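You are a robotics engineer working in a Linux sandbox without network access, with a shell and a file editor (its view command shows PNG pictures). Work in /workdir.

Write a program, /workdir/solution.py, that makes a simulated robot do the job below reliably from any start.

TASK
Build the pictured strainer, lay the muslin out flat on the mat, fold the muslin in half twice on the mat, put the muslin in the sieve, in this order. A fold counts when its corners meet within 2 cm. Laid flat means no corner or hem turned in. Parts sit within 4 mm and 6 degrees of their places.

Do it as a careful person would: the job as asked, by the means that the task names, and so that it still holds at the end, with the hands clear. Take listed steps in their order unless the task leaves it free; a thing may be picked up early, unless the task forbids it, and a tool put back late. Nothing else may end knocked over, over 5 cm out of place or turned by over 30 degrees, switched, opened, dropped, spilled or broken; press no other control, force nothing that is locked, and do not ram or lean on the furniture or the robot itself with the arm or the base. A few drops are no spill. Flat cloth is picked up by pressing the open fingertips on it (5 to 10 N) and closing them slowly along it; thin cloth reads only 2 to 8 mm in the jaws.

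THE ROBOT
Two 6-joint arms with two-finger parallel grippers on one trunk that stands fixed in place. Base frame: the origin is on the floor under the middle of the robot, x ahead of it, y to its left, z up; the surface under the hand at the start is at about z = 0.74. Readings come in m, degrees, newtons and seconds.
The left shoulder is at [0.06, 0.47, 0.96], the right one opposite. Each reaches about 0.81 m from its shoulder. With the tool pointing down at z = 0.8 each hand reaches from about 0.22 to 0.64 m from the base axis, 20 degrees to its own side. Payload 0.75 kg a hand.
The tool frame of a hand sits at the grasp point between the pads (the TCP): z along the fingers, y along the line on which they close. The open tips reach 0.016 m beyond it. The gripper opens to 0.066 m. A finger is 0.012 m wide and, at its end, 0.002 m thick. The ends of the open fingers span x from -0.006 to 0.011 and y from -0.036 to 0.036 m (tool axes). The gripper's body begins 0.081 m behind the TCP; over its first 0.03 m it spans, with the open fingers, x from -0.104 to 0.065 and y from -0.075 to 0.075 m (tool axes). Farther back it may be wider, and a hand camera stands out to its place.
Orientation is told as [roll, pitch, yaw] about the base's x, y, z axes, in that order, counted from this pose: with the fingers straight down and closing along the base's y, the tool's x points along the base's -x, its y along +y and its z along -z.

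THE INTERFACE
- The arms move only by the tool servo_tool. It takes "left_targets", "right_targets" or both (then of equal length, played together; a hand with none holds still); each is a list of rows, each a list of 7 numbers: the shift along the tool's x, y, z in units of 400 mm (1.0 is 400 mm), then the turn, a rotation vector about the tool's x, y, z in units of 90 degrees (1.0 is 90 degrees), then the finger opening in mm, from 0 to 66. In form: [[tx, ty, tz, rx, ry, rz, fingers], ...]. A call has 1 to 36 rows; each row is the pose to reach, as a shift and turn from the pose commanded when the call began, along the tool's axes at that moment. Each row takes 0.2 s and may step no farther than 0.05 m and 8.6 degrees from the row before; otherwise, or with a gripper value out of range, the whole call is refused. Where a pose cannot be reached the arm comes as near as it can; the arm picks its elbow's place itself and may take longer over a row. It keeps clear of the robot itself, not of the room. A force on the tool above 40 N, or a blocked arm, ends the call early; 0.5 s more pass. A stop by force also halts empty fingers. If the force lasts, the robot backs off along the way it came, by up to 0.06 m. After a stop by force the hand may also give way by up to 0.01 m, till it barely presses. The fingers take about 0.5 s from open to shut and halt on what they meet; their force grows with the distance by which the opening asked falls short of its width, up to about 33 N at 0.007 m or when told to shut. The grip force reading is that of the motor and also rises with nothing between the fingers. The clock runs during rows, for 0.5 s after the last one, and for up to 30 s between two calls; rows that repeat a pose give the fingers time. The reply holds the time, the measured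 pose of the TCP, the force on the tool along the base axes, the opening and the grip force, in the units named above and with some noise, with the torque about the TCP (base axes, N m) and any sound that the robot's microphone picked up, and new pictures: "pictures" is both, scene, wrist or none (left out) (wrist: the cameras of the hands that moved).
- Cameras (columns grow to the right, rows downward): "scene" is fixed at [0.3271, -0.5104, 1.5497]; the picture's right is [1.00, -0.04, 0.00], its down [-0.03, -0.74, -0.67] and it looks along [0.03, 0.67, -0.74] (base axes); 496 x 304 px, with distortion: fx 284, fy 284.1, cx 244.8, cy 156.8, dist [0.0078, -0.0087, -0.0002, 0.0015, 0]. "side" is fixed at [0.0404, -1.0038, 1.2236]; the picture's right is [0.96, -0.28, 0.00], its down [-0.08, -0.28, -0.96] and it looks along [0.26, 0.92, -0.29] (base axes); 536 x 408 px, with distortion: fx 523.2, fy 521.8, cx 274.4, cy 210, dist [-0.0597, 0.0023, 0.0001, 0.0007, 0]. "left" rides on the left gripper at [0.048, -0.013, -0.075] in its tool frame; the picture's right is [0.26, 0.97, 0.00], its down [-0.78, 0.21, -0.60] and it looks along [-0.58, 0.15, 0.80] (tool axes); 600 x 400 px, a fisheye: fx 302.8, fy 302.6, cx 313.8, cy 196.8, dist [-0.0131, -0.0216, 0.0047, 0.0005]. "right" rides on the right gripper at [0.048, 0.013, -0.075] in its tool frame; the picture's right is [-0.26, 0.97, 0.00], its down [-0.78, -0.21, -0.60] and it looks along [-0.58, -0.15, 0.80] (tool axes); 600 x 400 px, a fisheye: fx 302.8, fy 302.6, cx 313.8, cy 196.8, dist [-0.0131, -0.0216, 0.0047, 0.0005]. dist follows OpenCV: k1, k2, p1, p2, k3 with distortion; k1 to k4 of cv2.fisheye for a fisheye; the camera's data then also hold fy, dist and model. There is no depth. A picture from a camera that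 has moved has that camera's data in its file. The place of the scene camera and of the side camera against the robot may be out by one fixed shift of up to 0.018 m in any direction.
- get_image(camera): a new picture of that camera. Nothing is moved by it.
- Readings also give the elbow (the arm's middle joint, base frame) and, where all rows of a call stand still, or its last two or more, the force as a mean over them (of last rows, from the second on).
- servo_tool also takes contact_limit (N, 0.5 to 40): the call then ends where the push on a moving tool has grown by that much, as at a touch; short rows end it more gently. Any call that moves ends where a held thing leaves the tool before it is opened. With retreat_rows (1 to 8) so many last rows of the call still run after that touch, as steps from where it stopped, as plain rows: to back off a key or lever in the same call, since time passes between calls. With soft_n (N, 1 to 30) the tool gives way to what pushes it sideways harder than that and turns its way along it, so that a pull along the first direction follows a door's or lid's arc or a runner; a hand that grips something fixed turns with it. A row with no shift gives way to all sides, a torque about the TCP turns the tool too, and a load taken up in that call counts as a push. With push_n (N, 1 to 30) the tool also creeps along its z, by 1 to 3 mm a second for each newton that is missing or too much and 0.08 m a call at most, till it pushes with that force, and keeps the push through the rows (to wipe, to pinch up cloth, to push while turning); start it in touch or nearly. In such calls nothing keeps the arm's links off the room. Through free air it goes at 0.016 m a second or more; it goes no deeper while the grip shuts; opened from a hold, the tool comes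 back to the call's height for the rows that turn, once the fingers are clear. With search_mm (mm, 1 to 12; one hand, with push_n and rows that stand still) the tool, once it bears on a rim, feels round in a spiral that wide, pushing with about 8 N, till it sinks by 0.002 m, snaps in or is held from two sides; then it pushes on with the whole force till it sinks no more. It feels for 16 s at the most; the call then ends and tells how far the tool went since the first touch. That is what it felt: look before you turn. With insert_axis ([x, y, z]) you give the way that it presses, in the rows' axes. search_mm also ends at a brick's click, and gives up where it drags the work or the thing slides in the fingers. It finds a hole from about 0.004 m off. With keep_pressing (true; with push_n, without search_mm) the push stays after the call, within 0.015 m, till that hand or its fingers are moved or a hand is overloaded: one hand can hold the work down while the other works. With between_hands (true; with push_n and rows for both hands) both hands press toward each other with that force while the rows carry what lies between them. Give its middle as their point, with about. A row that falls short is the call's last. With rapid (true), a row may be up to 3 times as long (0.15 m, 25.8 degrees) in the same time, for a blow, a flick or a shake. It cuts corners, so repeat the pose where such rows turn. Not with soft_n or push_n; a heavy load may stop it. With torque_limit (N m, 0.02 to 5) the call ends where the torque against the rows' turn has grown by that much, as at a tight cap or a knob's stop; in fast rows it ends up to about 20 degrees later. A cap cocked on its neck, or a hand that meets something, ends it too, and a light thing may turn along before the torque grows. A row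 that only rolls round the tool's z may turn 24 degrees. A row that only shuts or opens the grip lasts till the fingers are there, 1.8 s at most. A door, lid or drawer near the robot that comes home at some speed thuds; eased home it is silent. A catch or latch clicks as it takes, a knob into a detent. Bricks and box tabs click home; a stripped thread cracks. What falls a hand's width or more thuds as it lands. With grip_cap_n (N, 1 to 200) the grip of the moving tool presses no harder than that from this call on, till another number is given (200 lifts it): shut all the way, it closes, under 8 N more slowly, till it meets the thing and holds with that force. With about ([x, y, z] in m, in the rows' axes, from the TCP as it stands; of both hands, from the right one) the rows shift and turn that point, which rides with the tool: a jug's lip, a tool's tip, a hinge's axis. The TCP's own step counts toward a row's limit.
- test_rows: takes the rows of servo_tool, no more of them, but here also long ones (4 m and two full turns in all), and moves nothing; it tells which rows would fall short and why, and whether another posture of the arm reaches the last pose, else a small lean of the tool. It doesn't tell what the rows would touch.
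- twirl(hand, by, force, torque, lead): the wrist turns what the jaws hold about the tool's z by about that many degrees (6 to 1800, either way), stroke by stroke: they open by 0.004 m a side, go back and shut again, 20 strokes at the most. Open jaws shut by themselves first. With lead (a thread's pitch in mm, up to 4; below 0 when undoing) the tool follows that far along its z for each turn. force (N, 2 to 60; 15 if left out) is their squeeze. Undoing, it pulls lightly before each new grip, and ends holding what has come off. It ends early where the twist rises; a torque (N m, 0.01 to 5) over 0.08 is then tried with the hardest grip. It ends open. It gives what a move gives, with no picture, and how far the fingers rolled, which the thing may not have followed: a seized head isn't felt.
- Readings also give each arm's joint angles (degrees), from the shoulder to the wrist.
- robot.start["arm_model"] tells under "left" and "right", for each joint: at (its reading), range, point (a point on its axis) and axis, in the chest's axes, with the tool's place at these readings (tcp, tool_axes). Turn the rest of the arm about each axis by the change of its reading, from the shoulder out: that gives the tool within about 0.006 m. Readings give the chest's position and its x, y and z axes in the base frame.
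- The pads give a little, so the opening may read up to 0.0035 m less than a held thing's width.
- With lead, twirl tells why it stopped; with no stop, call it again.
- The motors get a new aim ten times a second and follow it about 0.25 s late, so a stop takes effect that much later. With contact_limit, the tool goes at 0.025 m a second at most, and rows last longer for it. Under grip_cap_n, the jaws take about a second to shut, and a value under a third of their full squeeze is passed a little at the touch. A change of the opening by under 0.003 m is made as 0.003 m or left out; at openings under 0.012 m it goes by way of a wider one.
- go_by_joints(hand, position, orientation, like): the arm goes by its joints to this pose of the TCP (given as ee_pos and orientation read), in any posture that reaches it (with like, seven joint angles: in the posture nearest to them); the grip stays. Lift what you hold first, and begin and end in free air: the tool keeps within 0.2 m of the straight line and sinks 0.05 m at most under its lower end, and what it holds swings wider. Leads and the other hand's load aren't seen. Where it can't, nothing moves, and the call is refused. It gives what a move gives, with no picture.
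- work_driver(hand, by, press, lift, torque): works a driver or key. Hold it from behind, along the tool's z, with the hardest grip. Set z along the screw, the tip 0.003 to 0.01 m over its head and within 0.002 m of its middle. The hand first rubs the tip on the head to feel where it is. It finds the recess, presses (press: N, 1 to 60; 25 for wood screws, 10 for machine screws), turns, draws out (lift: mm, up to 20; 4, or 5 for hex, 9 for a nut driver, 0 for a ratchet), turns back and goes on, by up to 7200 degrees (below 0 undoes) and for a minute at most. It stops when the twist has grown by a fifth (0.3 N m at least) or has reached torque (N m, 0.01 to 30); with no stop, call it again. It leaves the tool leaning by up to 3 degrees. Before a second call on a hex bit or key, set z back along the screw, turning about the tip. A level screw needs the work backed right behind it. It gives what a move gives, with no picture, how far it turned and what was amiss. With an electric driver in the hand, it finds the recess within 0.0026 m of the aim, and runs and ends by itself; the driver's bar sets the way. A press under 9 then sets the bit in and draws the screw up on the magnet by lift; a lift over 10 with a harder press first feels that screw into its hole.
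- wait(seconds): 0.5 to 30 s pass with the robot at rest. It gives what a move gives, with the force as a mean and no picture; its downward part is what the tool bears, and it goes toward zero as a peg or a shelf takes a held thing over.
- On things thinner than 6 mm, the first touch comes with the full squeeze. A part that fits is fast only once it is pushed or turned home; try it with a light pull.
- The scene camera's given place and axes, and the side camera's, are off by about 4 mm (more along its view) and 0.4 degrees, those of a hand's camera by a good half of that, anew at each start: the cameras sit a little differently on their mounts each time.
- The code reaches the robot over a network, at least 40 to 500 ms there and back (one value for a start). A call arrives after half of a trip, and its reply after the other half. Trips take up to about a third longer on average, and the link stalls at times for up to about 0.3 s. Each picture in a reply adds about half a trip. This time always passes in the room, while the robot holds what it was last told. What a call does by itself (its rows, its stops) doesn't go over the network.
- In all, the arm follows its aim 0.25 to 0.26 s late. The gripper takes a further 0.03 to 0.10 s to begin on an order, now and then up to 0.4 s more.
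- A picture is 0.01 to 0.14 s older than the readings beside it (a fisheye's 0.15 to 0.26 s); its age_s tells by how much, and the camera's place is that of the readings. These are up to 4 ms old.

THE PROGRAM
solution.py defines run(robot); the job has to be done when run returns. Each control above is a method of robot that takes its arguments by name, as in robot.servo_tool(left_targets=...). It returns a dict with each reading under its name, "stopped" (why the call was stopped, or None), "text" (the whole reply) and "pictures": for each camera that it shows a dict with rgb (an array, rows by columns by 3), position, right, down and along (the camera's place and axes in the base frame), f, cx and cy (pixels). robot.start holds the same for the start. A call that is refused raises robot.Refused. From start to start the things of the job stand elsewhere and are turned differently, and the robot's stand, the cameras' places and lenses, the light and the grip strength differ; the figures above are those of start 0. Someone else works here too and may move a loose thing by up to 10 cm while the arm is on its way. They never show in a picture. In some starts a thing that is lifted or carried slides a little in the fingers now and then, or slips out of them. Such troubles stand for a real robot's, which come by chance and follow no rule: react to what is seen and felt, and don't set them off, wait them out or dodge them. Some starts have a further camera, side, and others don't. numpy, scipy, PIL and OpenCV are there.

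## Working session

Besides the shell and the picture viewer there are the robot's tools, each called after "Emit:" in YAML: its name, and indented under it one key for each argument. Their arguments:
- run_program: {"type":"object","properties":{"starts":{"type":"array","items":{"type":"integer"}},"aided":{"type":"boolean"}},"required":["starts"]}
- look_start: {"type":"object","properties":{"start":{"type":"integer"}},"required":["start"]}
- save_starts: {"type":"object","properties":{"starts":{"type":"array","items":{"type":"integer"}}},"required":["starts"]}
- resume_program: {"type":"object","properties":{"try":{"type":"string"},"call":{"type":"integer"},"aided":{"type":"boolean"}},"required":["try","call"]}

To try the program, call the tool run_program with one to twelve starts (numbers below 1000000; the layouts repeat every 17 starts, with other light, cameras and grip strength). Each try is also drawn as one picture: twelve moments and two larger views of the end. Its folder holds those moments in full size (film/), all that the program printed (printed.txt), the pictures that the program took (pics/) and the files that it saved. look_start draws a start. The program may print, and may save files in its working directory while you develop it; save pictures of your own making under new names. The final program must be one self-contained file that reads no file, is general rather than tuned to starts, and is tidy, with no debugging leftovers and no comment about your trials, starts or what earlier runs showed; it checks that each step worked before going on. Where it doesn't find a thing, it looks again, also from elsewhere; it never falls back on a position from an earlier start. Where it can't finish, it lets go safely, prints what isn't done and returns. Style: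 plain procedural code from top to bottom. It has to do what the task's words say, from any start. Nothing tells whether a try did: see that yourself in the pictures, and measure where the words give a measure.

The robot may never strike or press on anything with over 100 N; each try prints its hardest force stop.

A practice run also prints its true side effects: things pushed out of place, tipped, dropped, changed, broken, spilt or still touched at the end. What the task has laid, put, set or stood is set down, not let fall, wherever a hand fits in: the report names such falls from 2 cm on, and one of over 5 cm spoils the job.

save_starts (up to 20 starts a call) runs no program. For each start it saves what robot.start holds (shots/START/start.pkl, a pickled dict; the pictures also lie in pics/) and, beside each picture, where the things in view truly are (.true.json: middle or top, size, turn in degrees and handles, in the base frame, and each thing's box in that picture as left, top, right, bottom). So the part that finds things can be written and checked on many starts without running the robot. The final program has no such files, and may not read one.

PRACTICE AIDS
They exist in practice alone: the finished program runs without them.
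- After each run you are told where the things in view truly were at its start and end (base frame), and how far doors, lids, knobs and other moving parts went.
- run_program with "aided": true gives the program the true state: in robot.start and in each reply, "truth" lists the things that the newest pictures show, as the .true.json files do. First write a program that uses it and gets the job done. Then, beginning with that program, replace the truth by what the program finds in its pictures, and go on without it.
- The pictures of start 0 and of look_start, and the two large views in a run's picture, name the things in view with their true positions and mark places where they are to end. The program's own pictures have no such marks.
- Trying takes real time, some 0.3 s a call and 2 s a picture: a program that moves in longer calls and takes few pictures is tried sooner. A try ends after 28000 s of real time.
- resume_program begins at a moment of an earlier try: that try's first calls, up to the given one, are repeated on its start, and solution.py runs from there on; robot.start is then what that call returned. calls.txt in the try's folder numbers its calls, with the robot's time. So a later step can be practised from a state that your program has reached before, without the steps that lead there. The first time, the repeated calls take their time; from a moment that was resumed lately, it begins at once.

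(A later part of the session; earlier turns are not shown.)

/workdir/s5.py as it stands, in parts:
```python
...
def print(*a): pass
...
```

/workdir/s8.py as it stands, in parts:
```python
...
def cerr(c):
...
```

```bash
cd /workdir; cat src/65_handle.py src/70_fold.py
```

```text
# ---------------------------------------------------------------- laying the muslin out

IRON = 2.5
SMOOTHING, SMOOTH_PUSH = (0.001, 0.059, 0.059), 4.0


def staleness(w, jut):
    """1 for a point where a hand lately let go or failed, else 0."""
    return float(any(np.linalg.norm((jut["point"] - point)[:2]) < 0.05 for point in w["held_at"]))


def trail_route(w, hand, T):
    """Poses that lift the muslin from the pinch at T and trail it down across the mat, toward the hand's side; or None."""
    along, yaw = np.array([0.0, SIDES[hand], 0.0]), split_turn(w[hand], T)[2]
    for nearer in np.arange(0.0, 0.1, 0.015):
        middle = place_of(w, "mat")[:3, 3] + [-0.6 * nearer, -0.025, 0.0]
        points = [tip_of(T) + UP * 0.25, middle + (nearer - 0.13) * along + UP * (0.35 - nearer),
                  middle + (nearer - 0.13) * along + UP * (0.27 - nearer), middle + 0.09 * along + UP * 0.05,
                  middle + 0.12 * along + UP * 0.006]
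        route = [hold_pose(w, hand, point, yaw) for point in points]
        if all(step is not None for step in route):
            return route
    return None


def draw_out(w, cloth):
    """Lift the muslin by one point of its outline, and lay it out lengthwise over the mat."""
    options = [(jut["turn"] + 2 * jut["likeness"] - 0.3 * (grasp["cost"] + skew ** 2) - staleness(w, jut)
                + w["chance"].uniform(0, 0.2), hand, grasp, jut)
               for hand in HANDS for jut in jutting_points(cloth) for skew in (0.0, 0.5, -0.5)
               for grasp in edge_grasps(w, hand, cloth, jut["point"], heading(jut["inward"] + skew), SCOOP)]
    for _, hand, grasp, jut in sorted(options, key=lambda option: -option[0]):
        route = trail_route(w, hand, grasp["held"])
        if route is not None:
            w["held_at"], w["doubled"] = [jut["point"]], False
            if pinch(w, {hand: grasp}):
                carry(w, {hand: route}, 0.035)
                w["held_at"], w["on_mat"] = [], True
                let_go(w, {hand: np.array([0.0, SIDES[hand], 0.0])})
            return


def lay_frame(w):
    mat = place_of(w, "mat")
    return upright(*mat[:3, 3], wrap(yaw_of(mat), np.pi / 2))


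def lay_route(w, hand, plan, grasp, width):
    """A hand's poses from holding the muslin up, `width` from the other hand, to having trailed it down; or None."""
    inset = abs(cross2(plan["span"], tip_of(grasp["held"]) - plan["pair"][hand]["point"]))
    end = SIDE / 2 - min(inset, 0.025) if plan["hem"] else 0.07
    across = min(width / 2 - 0.008, 0.108) - (hand == "right") * width
    yaw = split_turn(w[hand], grasp["held"])[2] + plan["swing"]
    route = [hold_pose(w, hand, apply(lay_frame(w), [plan["way"] * (end - behind), across, height]), yaw)
             for behind, height in ((0.27, 0.27), (0.235, 0.19), (0.065, 0.045), (0.0, 0.003))]
    return route if all(T is not None and abs(split_turn(w[hand], T)[2] - yaw) < 1 for T in route) else None


def plan_spread(w, cloth, pair, hem, flip):
    """How both hands pinch these two points and lay the muslin down, the same side up unless `flip`; or None."""
    span = pair["left"]["point"] - pair["right"]["point"]
    plan = {"pair": pair, "hem": hem, "span": unit(span), "swing": wrap(yaw_of(lay_frame(w)) + np.pi / 2 - bearing(span)),
            "way": np.sign(cross2(span, cloth["middle"] - pair["right"]["point"])) * (-1 if flip else 1)}
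    skews = (0.0, 0.3, -0.3) if flip else (0.4, -0.4, 0.0, 0.8, 1.2, 1.57)
    options = {hand: [dict(grasp, cost=grasp["cost"] + 2 * (skew - skews[0]) ** 2) for skew in skews
                      for grasp in edge_grasps(w, hand, cloth, pair[hand]["point"], -SIDES[hand] * heading(
                          bearing(span) - SIDES[hand] * plan["way"] * skew), pair[hand]["style"])] for hand in HANDS}
    tried = 0
    for both in sorted(((a, b) for a in options["left"] for b in options["right"]), key=lambda p: p[0]["cost"] + p[1]["cost"]):
        grasps = dict(zip(HANDS, both))
        held = {hand: grasp["held"] for hand, grasp in grasps.items()}
        if any(grasp.get("useless") for grasp in both) or clearance(w, held) < 0.006:
            continue
        width = np.linalg.norm(tip_of(held["left"]) - tip_of(held["right"]))
        routes = {hand: lay_route(w, hand, plan, grasps[hand], width) for hand in HANDS}
        for hand in HANDS:
            grasps[hand]["useless"] = routes[hand] is None
        if all(routes.values()):
            routes = {hand: [raised(held[hand], 0.17)] + routes[hand] for hand in HANDS}
            if tightest(w, held, routes) > 0.003:
                return dict(plan, grasps=grasps, routes=routes, cost=both[0]["cost"] + both[1]["cost"] + 0.5 * plan["swing"] ** 2)
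            tried += 1
            if tried > 4:
                break
    return None


def choose_spread(w, cloth, flip):
    """The plan for the two points of the outline that are most like the ends of one hem, or None."""
    juts, outline, pairs = jutting_points(cloth), cloth["outline"], []
    for jut in juts:
        layered = cloth["share"] < 0.7 and not staleness(w, jut) and w["doubled"]
        jut["style"] = RIDGE if layered else SCOOP
    for first in juts:
        for second in juts:
            span = second["point"] - first["point"]
            length, count = np.linalg.norm(span), (second["index"] - first["index"]) % len(outline)
            if length < 0.15 or count > len(outline) / 2:
                continue
            bulge = np.abs(cross2(unit(span), np.roll(outline, -first["index"], 0)[:count] - first["point"][:2])).max()
            hem = bulge < 0.018 and 0.19 < length < 0.262
            stale = staleness(w, first), staleness(w, second)
            score = (first["likeness"] + second["likeness"] + 0.3 * (first["turn"] + second["turn"]) + 4 * length
                     + hem * (1 + 2 * max(first["likeness"], second["likeness"])) - 0.3 * sum(stale) - 4 * min(stale)
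                     + w["chance"].uniform(0, 0.2))
            pairs += [(score, dict(zip(HANDS, pair)), hem) for pair in ((first, second), (second, first))
                      if pair[0]["point"][1] - pair[1]["point"][1] > -0.06]
    best = None
    for score, pair, hem in sorted(pairs, key=lambda pair: -pair[0]):
        if best is not None and score < best["score"]:
            break
        plan = plan_spread(w, cloth, pair, hem, flip)
        if plan is not None and (best is None or score - 0.3 * plan["cost"] > best["score"]):
            best = dict(plan, score=score - 0.3 * plan["cost"])
    return best


def hands_apart(w):
    return np.linalg.norm(tip_of(tool(w, "left")) - tip_of(tool(w, "right")))


def draw_taut(w, poses, step):
    """Move the hands apart from these poses until they lag."""
    along = tip_of(poses["left"]) - tip_of(poses["right"])
    for extra in np.arange(step, 0.25, step):
        move_hands(w, {hand: [shifted(poses[hand], SIDES[hand] * unit(along) * extra / 2)] for hand in HANDS}, step=0.012)
        lag = np.linalg.norm(along) + extra - hands_apart(w)
        print("stretch", round(hands_apart(w), 4), round(lag * 1e3, 1), w["left"]["opening"], w["right"]["opening"])  # DEV
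        if lag > 0.007 or hands_apart(w) > 1.3 * SIDE or not all(holds_cloth(w, hand) for hand in HANDS):
            break


def spread_out(w, plan):
    """Lift the muslin with both hands, draw it taut, and trail it down on the mat."""
    grasps, routes = plan["grasps"], plan["routes"]
    w["held_at"] = [jut["point"] for jut in plan["pair"].values()]
    if not pinch(w, grasps):
        return
    held = carry(w, {hand: routes[hand][:2] for hand in HANDS}, 0.035)
    if held:
        draw_taut(w, {hand: routes[hand][1] for hand in HANDS}, 0.014 if plan["hem"] else 0.022)
        w["doubled"] = hands_apart(w) > SIDE - 0.01
        plan["hem"] = not w["doubled"] and (plan["hem"] or hands_apart(w) > 0.18)
        taut = {hand: lay_route(w, hand, plan, grasps[hand], hands_apart(w) - 0.004) for hand in HANDS}
        routes = taut if all(taut.values()) else routes
    cloth_state(w, "hanging")  # DEV
    held = carry(w, {hand: routes[hand][-4:] for hand in HANDS}, 0.024)
    cloth_state(w, "down")  # DEV
    w["held_at"] = [tip_of(tool(w, hand)) for hand in HANDS]
    let_go(w, {hand: -rot(UP * plan["swing"]) @ grasps[hand]["way"] for hand in HANDS}, 0.036, IRON * held,
           {hand: routes[hand][-1] for hand in HANDS})


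def smoothing_stroke(w, corner, inward):
    """The best way to pin the muslin near a corner with one finger and stroke out over it with the other, or None."""
    options = []
    for hand in HANDS:
        for skew in (0.0, 0.35, -0.35, 0.65, -0.65):
            way = rot(UP * skew) @ inward
            edge = corner + 0.009 * (inward - way)
            options += [(grasp["cost"] + 2 * skew ** 2 + 0.2 * SIDES[hand] * inward[1], hand, grasp)
                        for grasp in grasps_at(w, hand, edge, way, SMOOTHING)
                        if fits(w, hand, shifted(grasp["pose"], -0.008 * way), 0.006)]
    return min(options, key=lambda option: option[0])[1:] if options else None


def smooth_corners(w, strokes):
    """Press the shut fingertips on the muslin and open them, so that the outer ones lay its corners down."""
    shut = {hand: closing_pose(grasp, 4.0) for hand, grasp in strokes.items()}
    come_over(w, shut, dict.fromkeys(strokes, [4.0]))
    touch_down(w, shut)
    goals, grips = {}, [*np.linspace(4.0, 58.0, 9)[1:], OPEN]
    for hand, grasp in strokes.items():
        sunk = miss_of(w, hand, shut[hand], TIP)[2]
        goals[hand] = [raised(closing_pose(grasp, grip), sunk) for grip in grips]
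    move_hands(w, goals, step=0.03, grip=dict.fromkeys(strokes, grips + [OPEN] * 3),
               forces={hand: -SMOOTH_PUSH * (UP + 0.3 * grasp["way"]) for hand, grasp in strokes.items()})
    print("smoothed", *[(h, miss_of(w, h, goals[h][-1], TIP) * 1e3, w[h]["force"]) for h in goals])  # DEV
    rise(w, strokes, 0.06)


def smooth_out(w, corners):
    """Stroke down those corners of the spread muslin that a hand can reach, two at a time where there is room."""
    corners = np.c_[corners, np.full(4, MAT_TOP)]
    strokes = [stroke for corner in sorted(corners, key=lambda corner: corner[0])
               if (stroke := smoothing_stroke(w, corner, unit(corners.mean(0) - corner)))]
    print("strokes", [(h, g["pose"][:2, 3].round(2), round(g["cost"], 1)) for h, g in strokes])  # DEV
    while strokes:
        now = dict([strokes.pop(0)])
        if strokes and strokes[0][0] not in now:
            both = {**now, strokes[0][0]: strokes[0][1]}
            if clearance(w, {hand: grasp["held"] for hand, grasp in both.items()}) > 0.005:
                now = dict(both, **dict([strokes.pop(0)]))
        smooth_corners(w, now)
        cloth_state(w, "smoothed")  # DEV


def lay_flat(w, cloth):
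    """Work on the muslin until it lies flat on the mat, and give its outline."""
    smoothed = False
    for _ in range(24):
        corners, gaps = corner_gaps(cloth)
        spread_wide = cloth["share"] > 0.94 and gaps.max() < 0.03
        on_mat = min(on_mat_by(w, corner) for corner in corners) > -0.004
        if smoothed and on_mat and has_folds(cloth, 0):
            return cloth
        if spread_wide and on_mat and not smoothed:
            smooth_out(w, corners)
            smoothed, w["held_at"] = True, []
        else:
            plan = None
            if cloth["middle"][1] > place_of(w, "mat")[1, 3] - 0.2:
                plan = smoothed and choose_spread(w, cloth, True) or choose_spread(w, cloth, False)
            if plan: print("plan", round(plan["score"], 1), plan["hem"], plan["way"], "flip" * smoothed)  # DEV
            if plan:
                spread_out(w, plan)
            else:
                draw_out(w, cloth)
            smoothed = False
        cloth = search_cloth(w)
    raise GiveUp("the muslin does not lie flat")


# ---------------------------------------------------------------- folding

MIDDLE_RIDGE, END_SCOOP, CORNER_SCOOP = (0.001, 0.045, 0.023), (-0.008, 0.035, 0.035), (-0.008, 0.028, 0.028)
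TAUT, FOLD_SHORT = 0.002, 0.006


def turning_route(w, hand, grasp, start, goal):
    """Poses that turn the edge pinched at `start` over onto `goal`, ending with the fingers pointing back; or None."""
    way, first, route = grasp["way"], tip_of(grasp["held"]), []
    span = goal - start - (2 * (first - start) @ way + FOLD_SHORT) * way
    for share in np.linspace(0.1, 1.0, 10):
        height = 0.012 * share + 0.38 * (span @ way) * np.sin(np.pi * share)
        back = rot(np.cross(UP, way) * grasp["back"] * np.clip(2 * share - 0.7, 0.0, 1.0))
        route.append(at_tip(back @ grasp["held"][:3, :3], first + span * (1 - np.cos(np.pi * share)) / 2 + UP * height))
    return route if all(fits(w, hand, T, 0.003) for T in route[::-1]) else None


def end_turns(w, start, goal):
    """The ways to scoop up an end of the doubled muslin at `start` and turn it over: (cost, hand, grasp)."""
    way, turns = unit(goal - start), []
    for hand in HANDS if on_one_level(w, start, way, END_SCOOP) else ():
        for lean in (0.0, -0.17, -0.35, 0.17, -0.5):
            for grasp in grasps_at(w, hand, start, way, END_SCOOP, lean * heading(outward(w, hand, start))):
                backs = (back for back in np.arange(0.88, 0.4, -0.07) if turning_route(w, hand, dict(grasp, back=back), start, goal))
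                if back := next(backs, None):
                    turns.append((grasp["cost"] - 3 * back, hand, dict(grasp, back=back)))
    return turns


def strip_places(w):
    """Places on the mat for the doubled muslin, with x along it, from which a hand can fold it again with room to spare."""
    mat, options = place_of(w, "mat")[:3, 3], []
    for angle in np.radians([20, 30, 40]):
        for shift in ((0.0, 0.0), (0.0, 0.025), (0.012, 0.015), (0.0, 0.045)):
            place = upright(*mat, angle) @ pose(p=[*shift, 0.0])
            room = min(on_mat_by(w, corner) for corner in apply(place, rectangle(0.12, 0.06, 0, ANY, 0.06)[:, :3]))
            costs = [min([turn[0] for turn in end_turns(w, *apply(place, [[0.12 + more, y, 0], [more - 0.12, y, 0]]))] + [9.0])
                     for more, y in ((0.008, -0.02), (-0.008, 0.015))]
            options.append((sum(costs) + 100 * max(0.012 - room, 0) - 0.5 * angle, place))
    print("places", np.array([o[0] for o in options]).round(1) + 5.3)  # DEV
    return [place for _, place in sorted(options, key=lambda option: option[0])]


def middle_routes(w, hand, spot, middle, way, swing, end):
    """Ways for a hand to lift a point of the fold line, swing round, and trail both halves down: (cost, grasp, poses)."""
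    trail, spoke = rot(UP * swing) @ way, (spot - middle) * (1 + TAUT / np.linalg.norm(spot - middle))
    over = end - 0.19 * trail
    stages = [(middle + (over - middle) * share + UP * height, share) for share, height in ((0, 0.12), (1 / 3, 0.13), (2 / 3, 0.13))]
    stages += [(end - behind * trail + UP * height, 1.0) for behind, height in ((0.19, 0.13), (0.14, 0.098), (0.045, 0.04), (0.0, 0.008))]
    wrist, found = unit(spoke) * (0.3 if hand == "right" else 0.0), []
    for grasp in grasps_at(w, hand, spot - MIDDLE_RIDGE[2] * way, way, MIDDLE_RIDGE, wrist):
        yaw, route = split_turn(w[hand], grasp["pose"])[2], []
        for point, share in stages:
            T = hold_pose(w, hand, point + rot(UP * swing * share) @ spoke, yaw + swing * share, wrist @ heading(yaw))
            if T is None or abs(split_turn(w[hand], T)[2] - yaw - swing * share) > 1:
                break
            route.append(T)
        else:
            found.append((grasp["cost"] + max(tilt_of(T @ pose(DOWN)) for T in route), grasp, route))
    return found


def plan_first_fold(w, corners, place):
    """Both hands' grasps and routes that leave the doubled muslin at this place, and the way it is trailed; or None."""
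    middles, plans = (corners + np.roll(corners, -1, 0)) / 2, []
    for left, right in zip(middles, np.roll(middles, 2, 0)):
        swing = wrap(yaw_of(place) - bearing(left - right))
        for side in (1, -1) if abs(swing) < 1.7 else ():
            way, end = side * unit(np.cross(UP, left - right)), apply(place, [0.0, side * 0.055, 0.0])
            for inset in (0.14, 0.2):
                options = [middle_routes(w, hand, own + inset * (other - own), middles.mean(0), way, swing, end)
                           for hand, own, other in (("left", left, right), ("right", right, left))]
                plans += [(one[0] + other[0] + 3 * inset + 0.2 * abs(swing), side * place[:3, 1], {"left": one, "right": other})
                          for one in options[0] for other in options[1]]
    for _, trail, both in sorted(plans, key=lambda plan: plan[0]):
        grasps, routes = ({hand: both[hand][k] for hand in HANDS} for k in (1, 2))
        if tightest(w, {hand: grasps[hand]["pose"] for hand in HANDS}, routes) > 0.006:
            print("fold plan", round(_, 2), np.degrees(yaw_of(place)).round(), trail, [np.degrees(split_turn(w[h], T)).round() for h in HANDS for T in (grasps[h]["pose"], routes[h][-1])])  # DEV
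            return grasps, routes, trail
    return None


def corners_of(cloth):
    return np.c_[four_sides(cloth)[0], np.full(4, MAT_TOP)]


def fold_first(w, cloth):
    """Lift the flat muslin along its middle line, so that its halves hang together, and trail them down."""
    plan = next(filter(None, (plan_first_fold(w, corners_of(cloth), place) for place in strip_places(w))), None)
    if plan is None:
        return
    grasps, routes, w["closed_side"] = plan
    w["_way"] = grasps["left"]["way"]  # DEV
    if pinch(w, grasps):
        carry(w, {hand: routes[hand][:4] for hand in HANDS}, 0.025)
        cloth_state(w, "hanging")  # DEV
        carry(w, {hand: routes[hand][4:] for hand in HANDS}, 0.018)
        cloth_state(w, "down")  # DEV
        w["held_at"], w["doubled"] = [tip_of(tool(w, hand)) for hand in HANDS], True
        let_go(w, dict.fromkeys(HANDS, w["closed_side"]), 0.024)


def layer_left(w, hand, edge, way):
    """Whether the hand's camera still sees muslin lying where the edge was lifted from."""
    cloth, seen = cloth_cells(w, look(w, hand))
    zone = seen & covered(upright(*(edge + 0.014 * way), bearing(way)), 0.009, 0.04)
    print("zone", zone.sum(), (cloth & zone).sum())  # DEV
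    return (cloth & zone).sum() > 0.2 * zone.sum()


def fold_second(w, cloth):
    """Scoop up both layers at one end of the doubled muslin, and turn them over onto the other end."""
    corners, plans = corners_of(cloth), []
    for a, b, c, d in (np.roll(corners, -k, 0) for k in range(4)):
        share = 0.5 - 0.08 * np.sign((b - a) @ w["closed_side"])
        start, goal = a + share * (b - a), d + share * (c - d)
        if np.linalg.norm(goal - start) > 0.8 * SIDE:
            plans += [(*turn, start, goal) for turn in end_turns(w, start, goal)]
    if not plans:
        return
    _, hand, grasp, start, goal = min(plans, key=lambda plan: plan[0])
    grasps, way = {hand: grasp}, grasp["way"]
    print("end turn", hand, start, goal, np.degrees(split_turn(w[hand], grasp["pose"])).round(), grasp["back"])  # DEV
    if not pinch(w, grasps):
        return
    route = turning_route(w, hand, grasps[hand], start, goal) or turning_route(w, hand, grasp, start, goal)
    held = carry(w, {hand: route[:3]}, 0.014)
    cloth_state(w, "lifted")  # DEV
    if not held or layer_left(w, hand, start, way):
        carry(w, {hand: route[1::-1] + [shifted(grasps[hand]["held"], 0.003 * UP - 0.002 * way)]}, 0.014)
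        let_go(w, {hand: -way}, 0.036, IRON, {hand: raised(grasps[hand]["held"], 0.003)})
        return
    carry(w, {hand: route[3:]}, 0.014)
    settle(w, hand, route[-1], 0.002, TIP, 1)
    print("turned", miss_of(w, hand, route[-1], TIP) * 1e3, tip_of(route[-1]), w[hand]["opening"]); cloth_state(w, "down")  # DEV
    w["held_at"], w["closed_corner"] = [], w["closed_side"] - way
    set_grips(w, [hand], 12.0)
    move(w, hand, *(at_tip(rot(np.cross(way, UP) * back) @ route[-1][:3, :3], tip_of(route[-1]) + out * way + up * UP)
                    for out, up, back in ((0.034, 0.008, 0.19), (0.034, 0.06, 0.3))), step=0.014, grip=12.0)


def fold_muslin(w):
    """Lay the muslin out and fold it twice, starting over whenever a fold is not true; give its outline."""
    cloth = search_cloth(w)
    for _ in range(5):
        cloth = lay_flat(w, cloth)
        for count, fold in enumerate((fold_first, fold_second)):
            for _ in range(5):
                if has_folds(cloth, count):
                    fold(w, cloth)
                    cloth = search_cloth(w)
            if not has_folds(cloth, count + 1):
                break
        else:
            return cloth
    raise GiveUp("the muslin's corners do not meet")


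def sieve_route(w, grasp):
    """The left hand's poses that take the hanging muslin over the sieve and trail it in, and the way it trails; or None."""
    sieve, routes = place_of(w, "sieve"), []
    floor, first_yaw = sieve[:3, 3] - UP * 0.03, split_turn(w["left"], grasp["held"])[2]
    for way in (heading(yaw_of(sieve) + (k + 0.5) * np.pi / 2) for k in range(4)):
        yaw = first_yaw + wrap(bearing(way) - bearing(-grasp["way"]))
        points = [floor + way * ahead + UP * height for ahead, height in
                  ((-0.095, 0.205), (-0.095, 0.18), (-0.075, 0.14), (-0.02, 0.092), (0.035, 0.04), (0.06, 0.01))]
        route = [hold_pose(w, "left", np.r_[tip_of(grasp["held"])[:2], points[0][2]], first_yaw)]
        route += [hold_pose(w, "left", point, yaw, margin=-1.0) for point in points]
        if all(T is not None for T in route) and all(abs(split_turn(w["left"], T)[2] - yaw) < 1 for T in route[1:]):
            routes.append((abs(yaw - first_yaw) + 4 * tilt_of(route[-1] @ pose(DOWN)), route, way))
    return min(routes, key=lambda option: option[0])[1:] if routes else None


def put_in_sieve(w, cloth):
    """Scoop up the folded muslin by its closed corner and lay it in the sieve; tell whether it arrived."""
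    corners = corners_of(cloth)
    corner = max(corners, key=lambda corner: corner @ w["closed_corner"])
    inward = unit(corners.mean(0) - corner)
    for grasp in sorted(edge_grasps(w, "left", cloth, corner + 0.005 * inward, inward, CORNER_SCOOP), key=lambda grasp: grasp["cost"]):
        plan = sieve_route(w, grasp)
        if plan is not None and pinch(w, {"left": grasp}):
            route, way = plan
            held = carry(w, {"left": route[:1]}, 0.025) and carry(w, {"left": route[1:2]}, 0.025)
            cloth_state(w, "hanging")  # DEV
            held = held and carry(w, {"left": route[2:]}, 0.012)
            cloth_state(w, "down")  # DEV
            set_grips(w, ["left"], 14.0)
            drawn_back = shifted(tool(w, "left"), 0.012 * way + 0.012 * UP)
            move(w, "left", drawn_back, raised(drawn_back, 0.1), grip=14.0, step=0.014)
            return held
    return False
```

```bash
cd /workdir; cat > q1.py <<'E'
import sys,glob,re,numpy as np,ast,os
def err(c):
    c=np.array(c); z=(c[:,:2]-c[:,:2].mean(0))@[1,1j]
    best=9
    for s in (1,-1):
        u=(z*(-1j*s)**np.arange(4)).sum(); i=.24/2**.5*u/abs(u)*(1j*s)**np.arange(4)
        best=min(best,np.hypot(abs(z-i),c[:,2]-.745).max())
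    return best
for run in sys.argv[1:]:
  for d in sorted(glob.glob(f'runs/{run}_start*'),key=lambda d:int(d.split('start')[1])):
    out=[]
    for l in open(d+'/log.txt'):
        m=re.match(r'\[ *(\d+) +([\d.]+)\] +cloth seen.*?(\[\[.*\]\]) ([\d.]+)',l)
        if m:
            e=err(ast.literal_eval(m[3]))
            if e<.009: out.append((int(m[1]),round(float(m[2])),round(e*1e3),float(m[4]),os.path.exists(d+'/ck_%03d.pkl'%int(m[1]))))
    print(d,out[:3])
E
python3 q1.py 023 026 027 029
```

```text
runs/023_start0 []
runs/023_start1 []
runs/023_start2 []
runs/023_start3 []
runs/023_start4 []
runs/023_start5 [(49, 154, 7, 0.99, True)]
runs/023_start6 []
runs/023_start7 []
runs/023_start8 [(90, 270, 9, 0.98, True)]
runs/023_start9 []
runs/023_start10 [(107, 324, 7, 1.0, True)]
runs/023_start11 []
runs/026_start0 []
runs/026_start1 []
runs/026_start2 []
runs/026_start3 []
runs/026_start4 []
runs/026_start5 []
runs/026_start6 []
runs/026_start7 []
runs/026_start8 [(67, 216, 8, 0.96, True)]
runs/026_start9 []
runs/026_start10 []
runs/026_start11 []
runs/027_start0 []
runs/027_start1 []
runs/027_start2 []
runs/027_start3 []
runs/027_start4 []
runs/027_start5 []
runs/027_start6 []
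runs/027_start7 []
runs/027_start8 []
runs/027_start9 []
runs/029_start17 [(288, 836, 5, 0.98, True)]
runs/029_start18 []
runs/029_start19 [(236, 687, 6, 0.99, True)]
runs/029_start20 [(257, 794, 7, 0.98, True)]
runs/029_start21 []
runs/029_start22 [(372, 1056, 7, 0.96, True), (385, 1097, 9, 0.98, True)]
runs/029_start23 []
runs/029_start24 [(340, 895, 8, 0.98, True)]
runs/029_start25 [(226, 746, 6, 1.0, True), (240, 796, 7, 0.99, True), (258, 851, 7, 0.99, True)]
runs/029_start26 [(216, 628, 9, 1.0, True)]
runs/029_start27 [(401, 1153, 9, 0.96, True)]
runs/029_start28 []
```

```bash
cd /workdir; cat s8.py; python3 s8.py 029 | cut -c1-420; cat m1.py
```

```text
"""flatten history: per look, action before it, measured share/gaps, true openness and corner errors"""
import sys,re,glob,ast,numpy as np
def cerr(c):
    c=np.array(c);best=None
    for o in (c,c[::-1]):
        z=(o[:,:2]-o[:,:2].mean(0))@[1,1j];
        for drop in range(4):
            k=[i for i in range(4) if i!=drop];id_=.24/2**.5*1j**np.arange(4);a=z[k]-z[k].mean();b=id_[k]-id_[k].mean();r=(a*b.conj()).sum();r/=abs(r)
            e=np.abs(z-((id_-id_[k].mean())*r+z[k].mean()))
            if best is None or e.sum()<best.sum(): best=e if o is c else e[::-1]
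    return best
for d in sorted(glob.glob(f'runs/{sys.argv[1]}_start*'),key=lambda d:int(d.split('start')[1])):
    k=d.split('start')[1]
    if len(sys.argv)>2 and k not in sys.argv[2:]: continue
    L=open(d+'/log.txt').read().split('\n');act='';out=[]
    for i,l in enumerate(L):
        t=l.split('] ',1)[-1]
        if t.startswith('plan '): act='F' if 'flip' in t else 'H' if 'True' in t else 'S'
        elif t.startswith('strokes'): act='m%d'%t.count("('")
        elif t.startswith('fold plan') or t.startswith('end turn') or t.startswith('TRIAL'): act='x'
        elif t.startswith('FLAT'): out.append('FLAT')
        elif t.startswith('seen '):
            if act=='x': act='';continue
            sh=float(t.split()[1]);g=[int(float(x)) for x in re.search(r'gaps \[(.*?)\]',t).group(1).split()]
            m=re.search(r'(\[\[.*\]\]) (\S+)',L[i+1]);c=ast.literal_eval(m.group(1))
            out.append('%s:%d'%(act or 'D',sh*100)+('/%d g%d e%d z%d'%(float(m.group(2))*100,max(g),cerr(c).max()*1e3,np.array(c)[:,2].max()*1e3-744) if sh>.9 else ''));act=''
    print(k,' | '.join(out))
17 D:21 | D:39 | S:86 | H:97/94 g18 e24 z15 | S:56 | H:97/93 g21 e30 z16 | H:101/96 g5 e19 z18 | m4:101/96 g8 e14 z18 | F:93/89 g19 e32 z20 | H:99/94 g6 e13 z6 | m4:104/98 g6 e7 z4 | FLAT
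18 D:21 | D:33 | S:44 | H:46 | S:41 | S:60 | H:98/93 g12 e20 z8 | m4:89 | F:81 | H:100/96 g12 e21 z10 | m4:96/94 g17 e16 z8 | F:83 | H:104/99 g12 e9 z7 | m4:100/95 g16 e13 z7 | F:86 | H:96/92 g18 e22 z15 | m4:99/94 g14 e34 z13 | F:87
19 D:19 | D:34 | S:38 | H:96/94 g38 e47 z15 | H:100/95 g18 e19 z14 | m4:104/99 g3 e3 z6 | FLAT
20 D:21 | D:32 | S:74 | H:90/87 g27 e43 z6 | H:97/93 g16 e13 z15 | m4:96/91 g18 e22 z9 | F:85 | H:103/98 g6 e11 z9 | m4:104/98 g3 e3 z8 | FLAT
21 D:21 | D:27 | S:42 | S:41 | H:53 | H:92/87 g26 e58 z8 | H:100/96 g23 e39 z8 | m4:98/91 g37 e74 z7 | F:95/89 g33 e70 z9 | H:95/89 g35 e69 z11 | H:99/94 g22 e37 z10 | m4:103/98 g13 e10 z10 | F:91/87 g25 e39 z15 | H:93/88 g22 e37 z34 | H:91/86 g24 e45 z12 | H:92/86 g24 e41 z18 | H:90/86 g26 e45 z11 | H:91/87 g24 e44 z13 | H:91/86 g25 e45 z11
22 D:22 | D:32 | S:46 | H:101/97 g21 e44 z5 | m4:102/96 g21 e45 z5 | F:94/89 g32 e51 z19 | H:97/94 g28 e47 z14 | H:98/93 g23 e50 z14 | m4:99/94 g20 e38 z18 | F:93/89 g27 e45 z11 | H:104/99 g21 e32 z13 | m4:102/98 g22 e17 z10 | F:101/96 g11 e11 z3 | H:103/98 g7 e6 z8 | m4:104/99 g6 e6 z11 | FLAT
23 D:21 | D:40 | H:67 | H:97/91 g16 e40 z14 | m4:92/88 g21 e29 z12 | F:93/88 g23 e46 z15 | H:98/93 g14 e25 z20 | m4:101/95 g6 e7 z15 | F:87 | H:101/94 g14 e23 z19 | m4:103/98 g5 e7 z14 | FLAT
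24 D:20 | D:41 | H:71 | H:98/94 g22 e19 z12 | m4:91/88 g15 e15 z10 | F:89 | H:103/100 g22 e41 z19 | m4:104/98 g15 e12 z9 | F:103/98 g15 e11 z15 | m4:104/99 g16 e15 z15 | F:88 | H:104/98 g8 e7 z7 | H:105/100 g0 e4 z12 | m4:104/99 g1 e3 z13 | FLAT
25 D:22 | D:32 | H:49 | S:96/91 g21 e64 z9 | m4:93/88 g25 e75 z9 | F:92/86 g17 e44 z20 | H:106/100 g6 e6 z5 | H:106/99 g5 e8 z4 | H:105/99 g4 e7 z6 | m4:105/99 g4 e6 z4 | FLAT
26 D:20 | D:53 | S:71 | H:103/98 g5 e6 z10 | m4:106/100 g0 e5 z9 | FLAT | D:23 | D:32 | S:50 | H:48 | S:55 | H:97/93 g33 e48 z9 | H:102/97 g13 e25 z14 | m4:102/96 g14 e11 z13 | F:86 | H:86 | H:84
27 D:21 | D:28 | S:34 | H:57 | H:97/92 g16 e18 z4 | m4:99/96 g14 e10 z7 | F:89 | H:104/99 g7 e11 z6 | m4:101/96 g12 e11 z8 | F:91/86 g24 e51 z8 | H:92/87 g23 e48 z14 | H:94/89 g18 e41 z15 | m4:93/88 g15 e41 z8 | F:91/86 g17 e47 z14 | H:103/98 g3 e8 z9 | m4:101/96 g6 e12 z8 | F:89
28 D:21 | D:28 | H:71 | H:101/97 g7 e4 z10 | m4:101/96 g7 e14 z17 | F:87 | H:104/100 g2 e4 z10 | H:103/99 g4 e4 z10 | H:105/100 g1 e5 z11 | m4:105/99 g1 e4 z10 | FLAT
"""montage of overhead views at each look, true corners marked: m1.py RUN START:first:count ..."""
import sys
from rp import *
import re,ast
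run=sys.argv[1];ims=[]
for spec in sys.argv[2:]:
    k,a,n=map(int,spec.split(':'));d=f'runs/{run}_start{k}';s,L=load(d);cks=sorted(glob.glob(d+'/ck_*.pkl'))
    for f in cks[a:a+n]:
        c=int(f[-7:-4]);w=pickle.load(open(f,'rb'));V=[]
        j=max(i for i in range(c) if any(h in L[i][2].get('pictures',{}) for h in HANDS));r=L[j][2];take_readings(w,r)
        for h in HANDS:
            if h in r['pictures']: V.append(make_view(w,h,r['pictures'][h]))
        v=V[-1];v['camera']=camera_pose(w,v);t=[t for t in r['truth'] if t['name']=='muslin'][0];m=np.array(t['centre']);N=290;S=.37
        g=np.stack(np.meshgrid(np.linspace(S/2,-S/2,N),np.linspace(S/2,-S/2,N),indexing='ij'),-1);P=np.concatenate([g+m[:2],np.full((N,N,1),.746)],-1)
        uv=pixels(v,P.reshape(-1,3)).reshape(N,N,2).astype(np.float32);im=cv2.remap(v['rgb'],uv[...,0],uv[...,1],cv2.INTER_CUBIC).astype(float)
        hi=np.percentile(im[...,0],97);im=np.ascontiguousarray((255*np.clip((im/hi),0,1.03)**3/1.1).astype(np.uint8))
        for i,p in enumerate(t['own_corners']):
            u=((m[:2]+S/2-p[:2])/S*N).astype(int)[::-1];cv2.drawMarker(im,tuple(map(int,u)),(255,0,255),cv2.MARKER_TILTED_CROSS,6);cv2.putText(im,'%d:%d'%(i,p[2]*1e3-744),(int(u[0])+4,int(u[1])-3),0,.38,(255,60,0),1)
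        ims.append(label(im,f'{k} c{c}'))
save('v/m.png',grid(ims,6))
```

```bash
cd /workdir; python3 m1.py 029 17:3:8 21:5:8 22:3:8 && python3 -c "
import cv2;i=cv2.imread('v/m.png');print(i.shape)"
```

```text
(1160, 1740, 3)
```

View /workdir/v/m.png

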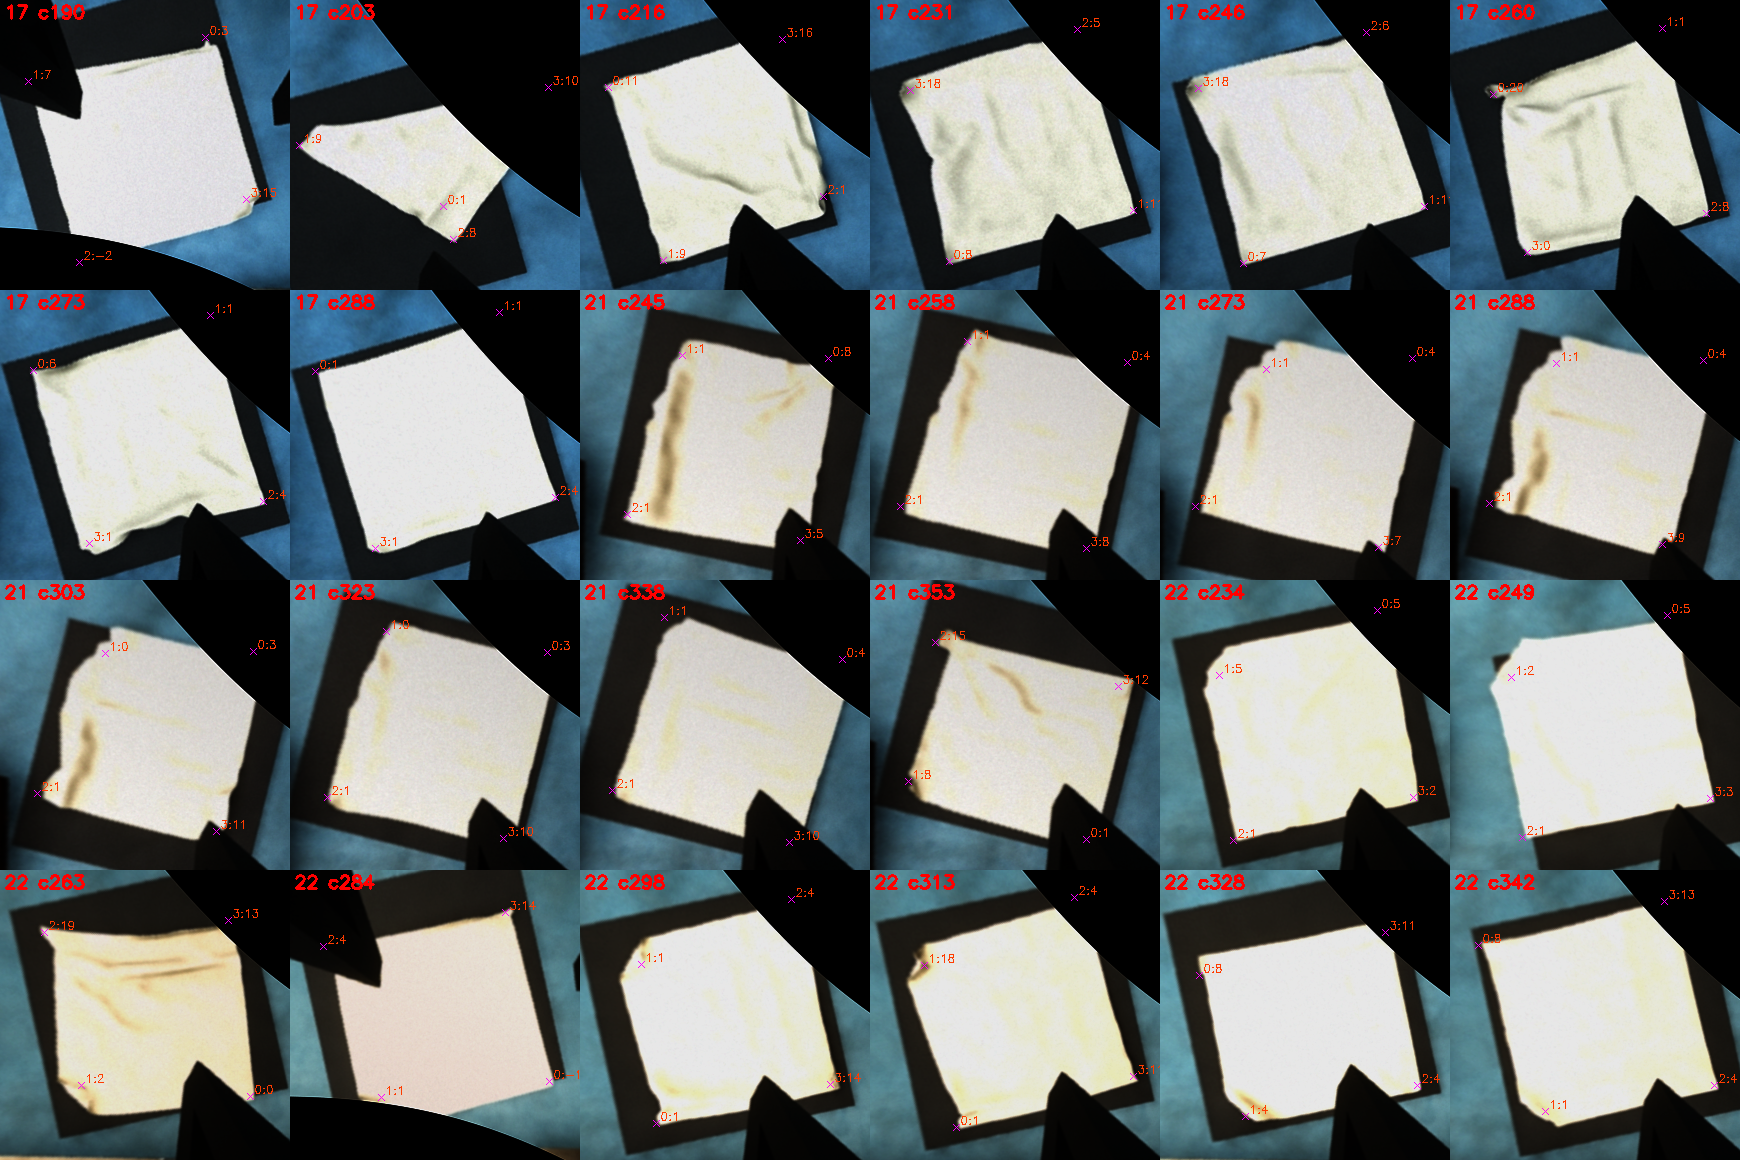

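```bash
cd /workdir; cat > q2.py <<'E'
import sys,glob,re,numpy as np,ast,os
exec(open('s8.py').read().split('for d in')[0])
rows=[]
for run in sys.argv[1:]:
  for d in sorted(glob.glob(f'runs/{run}_start*'),key=lambda d:int(d.split('start')[1])):
    prev=None;act='';hang=None
    for l in open(d+'/log.txt'):
        t=l.split('] ',1)[-1]
        if t.startswith('plan '): act='F' if 'flip' in t else 'H' if 'True' in t else 'S'; way=re.search(r'(True|False) (\S+)',t); way=way[2] if way else '?'
        elif t.startswith('strokes'): act='m'
        elif t.startswith(('fold plan','end turn','TRIAL')): act='x'
        m=re.match(r' *cloth (\w+).*?(\[\[.*\]\]) ([\d.]+)',t)
        if not m: continue
        c=np.array(ast.literal_eval(m[2]));o=float(m[3])
        if m[1]=='hanging': hang=c
        if m[1]=='seen':
            if prev is not None and act in('H','m','F') and prev[1]>.84 and o>.8:
                e0,e1=cerr(prev[0]),cerr(c)
                for i in range(4):
                    role=act if act=='m' else act+('held' if hang[i,2]>.9 else 'trail')
                    rows.append((role,way if act!='m' else '',e0[i]*1e3,prev[0][i,2]*1e3-744,e1[i]*1e3,c[i,2]*1e3-744,d[5:]))
            prev=(c,o);act=''
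for role in sorted({r[0] for r in rows}):
    print('==',role)
    for name,f in (('good',lambda r:r[2]<12),('mid',lambda r:12<=r[2]<28),('big low',lambda r:r[2]>=28 and r[3]<=2),('big high',lambda r:r[2]>=28 and r[3]>2)):
        R=[r for r in rows if r[0]==role and f(r)]
        if not R: continue
        e=np.array([r[4] for r in R]);print(' %-9s n=%3d  ->good %.2f mid %.2f big %.2f'%(name,len(R),(e<12).mean(),((e>=12)&(e<28)).mean(),(e>=28).mean()), ' '.join('%d/%d>%d/%d'%r[2:6] for r in R[:16]) if name!='good' else ' '.join('%d/%d>%d/%d'%r[2:6] for r in R if r[4]>=12)[:200])
E
python3 q2.py 023 026 027 029
```

```text
== Fheld
 good      n= 37  ->good 0.38 mid 0.14 big 0.49 2/7>32/20 4/1>36/9 10/1>31/3 5/3>34/15 4/1>60/1 2/1>30/15 2/10>39/12 2/11>17/11 5/1>46/8 7/15>38/18 5/1>36/9 5/1>38/5 11/10>43/6 8/1>21/9 10/13>22/16 3/1>32/24 3/1>41/27 1/1>29/8 9/1>51/6 3/6>27/17 1/
 mid       n=  4  ->good 0.50 mid 0.00 big 0.50 17/0>5/1 12/2>11/3 15/2>38/12 26/2>47/14
 big high  n=  1  ->good 0.00 mid 1.00 big 0.00 41/7>22/3
== Ftrail
 good      n= 29  ->good 0.52 mid 0.28 big 0.21 4/7>13/1 9/0>46/13 10/1>29/8 3/4>25/4 2/1>26/6 5/0>12/9 7/1>31/7 4/1>30/1 8/1>44/1 3/1>23/1 11/7>57/6 10/4>24/5 11/6>24/5 4/8>17/7
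 mid       n=  7  ->good 0.43 mid 0.57 big 0.00 14/18>4/0 13/2>24/7 22/9>4/1 15/3>14/1 22/8>4/4 12/6>23/1 14/17>21/1
 big low   n=  4  ->good 0.00 mid 0.25 big 0.75 34/0>38/8 74/1>70/1 45/2>51/2 75/1>27/20
 big high  n=  2  ->good 0.50 mid 0.00 big 0.50 38/18>45/4 29/4>3/13
== Hheld
 good      n= 71  ->good 0.89 mid 0.07 big 0.04 1/2>17/1 4/-3>19/1 6/5>28/5 1/5>20/0 4/0>13/1 6/4>12/4 11/7>44/9 10/6>43/10
 mid       n=  8  ->good 0.88 mid 0.12 big 0.00 22/3>6/5 19/3>24/1 12/4>10/6 25/4>5/4 27/20>2/1 24/5>11/6 26/14>8/15 17/7>1/6
 big low   n=  5  ->good 0.20 mid 0.00 big 0.80 29/2>60/1 60/1>42/1 42/1>56/3 37/2>37/9 44/1>6/5
 big high  n= 16  ->good 0.31 mid 0.25 big 0.44 40/7>41/7 41/7>57/1 40/20>6/8 31/15>26/8 29/20>7/8 35/19>3/19 28/5>2/10 39/12>37/2 37/9>41/4 41/4>43/8 43/8>10/6 44/9>12/9 45/4>32/1 29/8>26/14 51/6>48/9 48/9>21/10
== Htrail
 good      n= 48  ->good 0.92 mid 0.06 big 0.02 7/3>12/3 11/5>14/17 10/16>19/18 3/1>28/1
 mid       n= 19  ->good 0.53 mid 0.26 big 0.21 16/1>2/-3 25/14>23/15 19/1>7/1 26/8>12/23 17/1>18/-3 24/9>5/1 24/0>0/-3 13/1>5/1 12/3>14/7 19/1>28/5 14/7>5/4 12/1>6/1 16/10>33/10 22/34>45/12 17/11>0/13 21/9>2/2
 big low   n= 15  ->good 0.20 mid 0.40 big 0.40 42/1>2/1 57/1>28/12 35/1>25/14 43/1>19/1 37/0>10/8 32/1>23/1 30/1>1/5 47/1>19/10 43/1>13/15 58/1>39/1 70/1>69/0 69/0>37/0 51/2>47/1 47/1>50/1 48/0>25/14
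 big high  n= 18  ->good 0.33 mid 0.17 big 0.50 29/21>29/20 28/5>7/1 56/3>3/1 32/20>3/6 29/8>16/10 30/15>22/34 33/10>31/12 45/12>41/18 31/12>35/11 41/18>45/9 35/11>43/11 45/9>35/13 43/11>34/11 35/13>45/5 46/8>25/20 32/24>3/4
== m
 good      n=124  ->good 0.94 mid 0.06 big 0.00 6/5>16/8 9/2>13/2 4/9>22/9 7/2>15/3 7/1>12/2 11/3>15/2 8/9>12/6 1/10>14/17
 mid       n= 30  ->good 0.67 mid 0.20 big 0.13 19/19>15/15 25/1>32/1 23/1>15/1 20/0>58/3 14/12>4/11 18/1>19/3 14/1>1/1 22/19>11/5 24/16>4/16 13/9>0/7 13/1>2/1 19/18>14/18 13/1>1/1 20/1>32/1 21/10>12/7 22/3>34/0
 big low   n=  7  ->good 0.14 mid 0.29 big 0.57 39/1>74/1 37/0>10/1 50/1>38/18 32/1>17/0 40/1>29/4 64/1>75/1 28/1>26/2
 big high  n=  3  ->good 0.33 mid 0.00 big 0.67 44/5>45/2 41/19>1/9 41/11>41/7
```

```bash
cd /workdir; cat s9.py | head -30; python3 s9.py 029; python3 s9.py 027; python3 s9.py 026; cat rp.py
```

```text
"""fold history: true corners in the strip's frame at each stage"""
import sys,re,glob,ast,numpy as np
np.set_printoptions(linewidth=200,suppress=True)
for d in sorted(glob.glob(f'runs/{sys.argv[1]}_start*'),key=lambda d:int(d.split('start')[1])):
    k=d.split('start')[1]
    if len(sys.argv)>2 and k not in sys.argv[2:]: continue
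    L=[l.split('] ',1)[-1] for l in open(d+'/log.txt').read().split('\n')]
    C=lambda l:np.array(ast.literal_eval(re.search(r'(\[\[.*\]\])',l).group(1)))
    for i,l in enumerate(L):
        if l.startswith('fold plan'):
            j=next((j for j in range(i,len(L)) if L[j].startswith('lower')),None)
            if j is None: continue
            low=[int(x) for x in re.findall(r'\((\d)\)',L[j])];a=np.radians(float(l.split()[3]));tr=np.array([float(x) for x in re.search(r'\[(.*?)\]',l).group(1).split()])
            R=np.array([[np.cos(a),np.sin(a),0],tr,[0,0,1]]);flat=C([x for x in L[:i] if 'cloth seen' in x][-1]);e=next(j for j in range(i,len(L)) if 'cloth seen' in L[j])
            s='%s F1 flatz %s open %s '%(k,(flat[:,2]*1e3-744).round().astype(int),[x for x in L[i:e] if x.startswith('lifted')][-1][7:].replace(' ',''))
            for x in L[i:e+1]:
                if re.match(r'\s+cloth (hanging|seen)',x) and '[[' in x:
                    c=C(x);s+=' '+x.split()[1][:4]
                    for lo in sorted(low,key=lambda n:c[n]@R[0]):
                        up=[n for n in ((lo+1)%4,(lo-1)%4) if n not in low];s+=' %s'%((R@(c[up[0]]-c[lo]))*1e3).round().astype(int) if up else ' ?'
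            print(s,'|',L[e-1][5:].split('gaps')[0])
17 F1 flatz [1 1 4 1] open [0.002,0.0016]  hang [  2 -21   1] [-4 -1 11] seen [ 3 -3  2] [-7  8 -1] | 0.521 0.0044 [0.1227 0.2441 0.1183 0.2535] 
19 F1 flatz [5 5 6 6] open [0.0015,0.0015]  hang [  4 -33   8] [  0 -15   2] seen [ 3  2 10] [-2 -1  4] | 0.523 0.0034 [0.1237 0.2473 0.12   0.2485] 
20 F1 flatz [2 7 8 1] open [0.0009,0.0016]  hang [10 -8  6] [-51 -90   2] seen [14 -9 -1] [-54 -85   6] | 0.354 0.0172 [0.1316 0.2232 0.0911 0.1772] 
22 F1 flatz [ 2 11  4  4] open [0.0014,0.0017]  hang [ -4 -14  -4] [ -1 -25   8] seen [ 0 -6  1] [-1  0 11] | 0.521 0.0037 [0.1209 0.248  0.1192 0.2542] 
23 F1 flatz [ 1 14  8  7] open [0.0017]  hang [ -9 -25  31] [ -5 -13  -4] seen [-6 25 12] [-13  -3  10] | 0.514 0.0077 [0.1184 0.2479 0.1196 0.2527] 
24 F1 flatz [ 8  5  5 13] open [0.0017,0.0018]  hang [ -1 -38  24] [-13 -36  -7] seen [-13  25   4] [-14  -8   7] | 0.533 0.0087 [0.1231 0.2426 0.1232 0.2619] 
25 F1 flatz [4 2 3 1] open [0.0019,0.002]  hang [ 17 -29  16] [ -6 -31  -9] seen [ 2 19  3] [  0 -11   1] | 0.503 0.0076 [0.1158 0.2386 0.121  0.2551] 
26 F1 flatz [9 1 4 1] open [0.0017,0.0017]  hang [-19 -15  24] [ -7 -20 -11] seen [-19  22   0] [ -6 -13   2] | 0.544 0.0104 [0.1288 0.2519 0.1188 0.2563] 
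28 F1 flatz [ 7  1  1 10] open [0.0017,0.0017]  hang [  4 -25   3] [ 6 -3 -6] seen [ 0  2 10] [  8 -10   5] | 0.52 0.0063 [0.1227 0.2481 0.1163 0.2503] 
"""load the library and logged runs offline"""
import glob, pickle, os, sys
exec(''.join(open(f).read() for f in sorted(glob.glob('/workdir/src/[1-8]*.py'))))
np.set_printoptions(precision=4,suppress=True,linewidth=190)
def load(run):
    if not os.path.isdir(run): run=glob.glob(f'/workdir/runs/{run}*')[0]
    s,L=pickle.load(open(run+'/log.pkl','rb'))
    files={c:sorted(glob.glob(f'{run}/pics/*_{c}.png')) for c in('left','right','scene','side')}
    need={c:sum(c in r.get('pictures',{}) for r in [s]+[l[2] for l in L]) for c in files}
    files={c:f[len(f)-need[c]:] for c,f in files.items()}
    for r in [s]+[l[2] for l in L]:
        for c,p in r.get('pictures',{}).items():
            p['file']=files[c].pop(0);p['rgb']=cv2.imread(p['file'])[...,::-1].copy()
    return s,L
class Replay:
    class Refused(Exception): pass
    class End(BaseException): pass
    def __init__(s,run,upto=None): s.start,s.L=load(run);s.k=0;s.upto=upto or len(s.L)
    def __getattr__(s,name):
        def call(**k):
            if s.k>=s.upto: raise s.End('end')
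            n,kk,r=s.L[s.k]
            if n!=name: raise s.End(f'diverged at {s.k}: {name} vs {n}')
            s.k+=1
            if 'refused' in r: raise s.Refused(r['refused'])
            return r
        return call
def mmdeg(v): return np.r_[v[:3]*1e3,np.degrees(v[3:])].round(2)
def save(name,img,scale=1):
    if scale!=1: img=cv2.resize(img,None,fx=scale,fy=scale,interpolation=cv2.INTER_CUBIC if scale>1 else cv2.INTER_AREA)
    cv2.imwrite(name,img[...,::-1] if img.ndim==3 else img)
def grid(ims,cols):
    h=max(i.shape[0] for i in ims);w=max(i.shape[1] for i in ims)
    M=np.zeros((h*((len(ims)+cols-1)//cols),w*cols,3),np.uint8)
    for k,i in enumerate(ims): M[k//cols*h:k//cols*h+i.shape[0],k%cols*w:k%cols*w+i.shape[1]]=i if i.ndim==3 else i[...,None]
    return M
def draw(view,T,E,im=None,col=(255,0,0),sc=1):
    im=cv2.resize(view['rgb'],None,fx=sc,fy=sc,interpolation=cv2.INTER_CUBIC) if im is None else im
    for u in project(view,apply(T,E[:,:3])): cv2.circle(im,tuple(int(round((v+.5)*sc-.5)) for v in u),1 if sc>1.5 else 0,col,-1)
    return im
def label(im,t):
    im=im.copy();cv2.putText(im,str(t),(4,18),0,.6,(255,0,0),2);return im
def world_at(run,call,ck=None):
    """w with the filter of the last checkpoint at or before the call (or the given one), and the views taken up to it"""
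    s,L=load(run); cks=sorted(glob.glob(run+'/ck_*.pkl')); f=[c for c in cks if int(c[-7:-4])<=(call if ck is None else ck)][-1]
    w=pickle.load(open(f,'rb')); w['quiet']=True; views={}
    for k,(n,a,r) in enumerate(L[:call+1]):
        if 'refused' in r: continue
        if 'left_ee_pos' in r: take_readings(w,r)
        for h in HANDS:
            if h in r.get('pictures',{}): views[k,h]=make_view(w,h,r['pictures'][h]); views[k,h]['truth']=r.get('truth')
    return w,views,L
```

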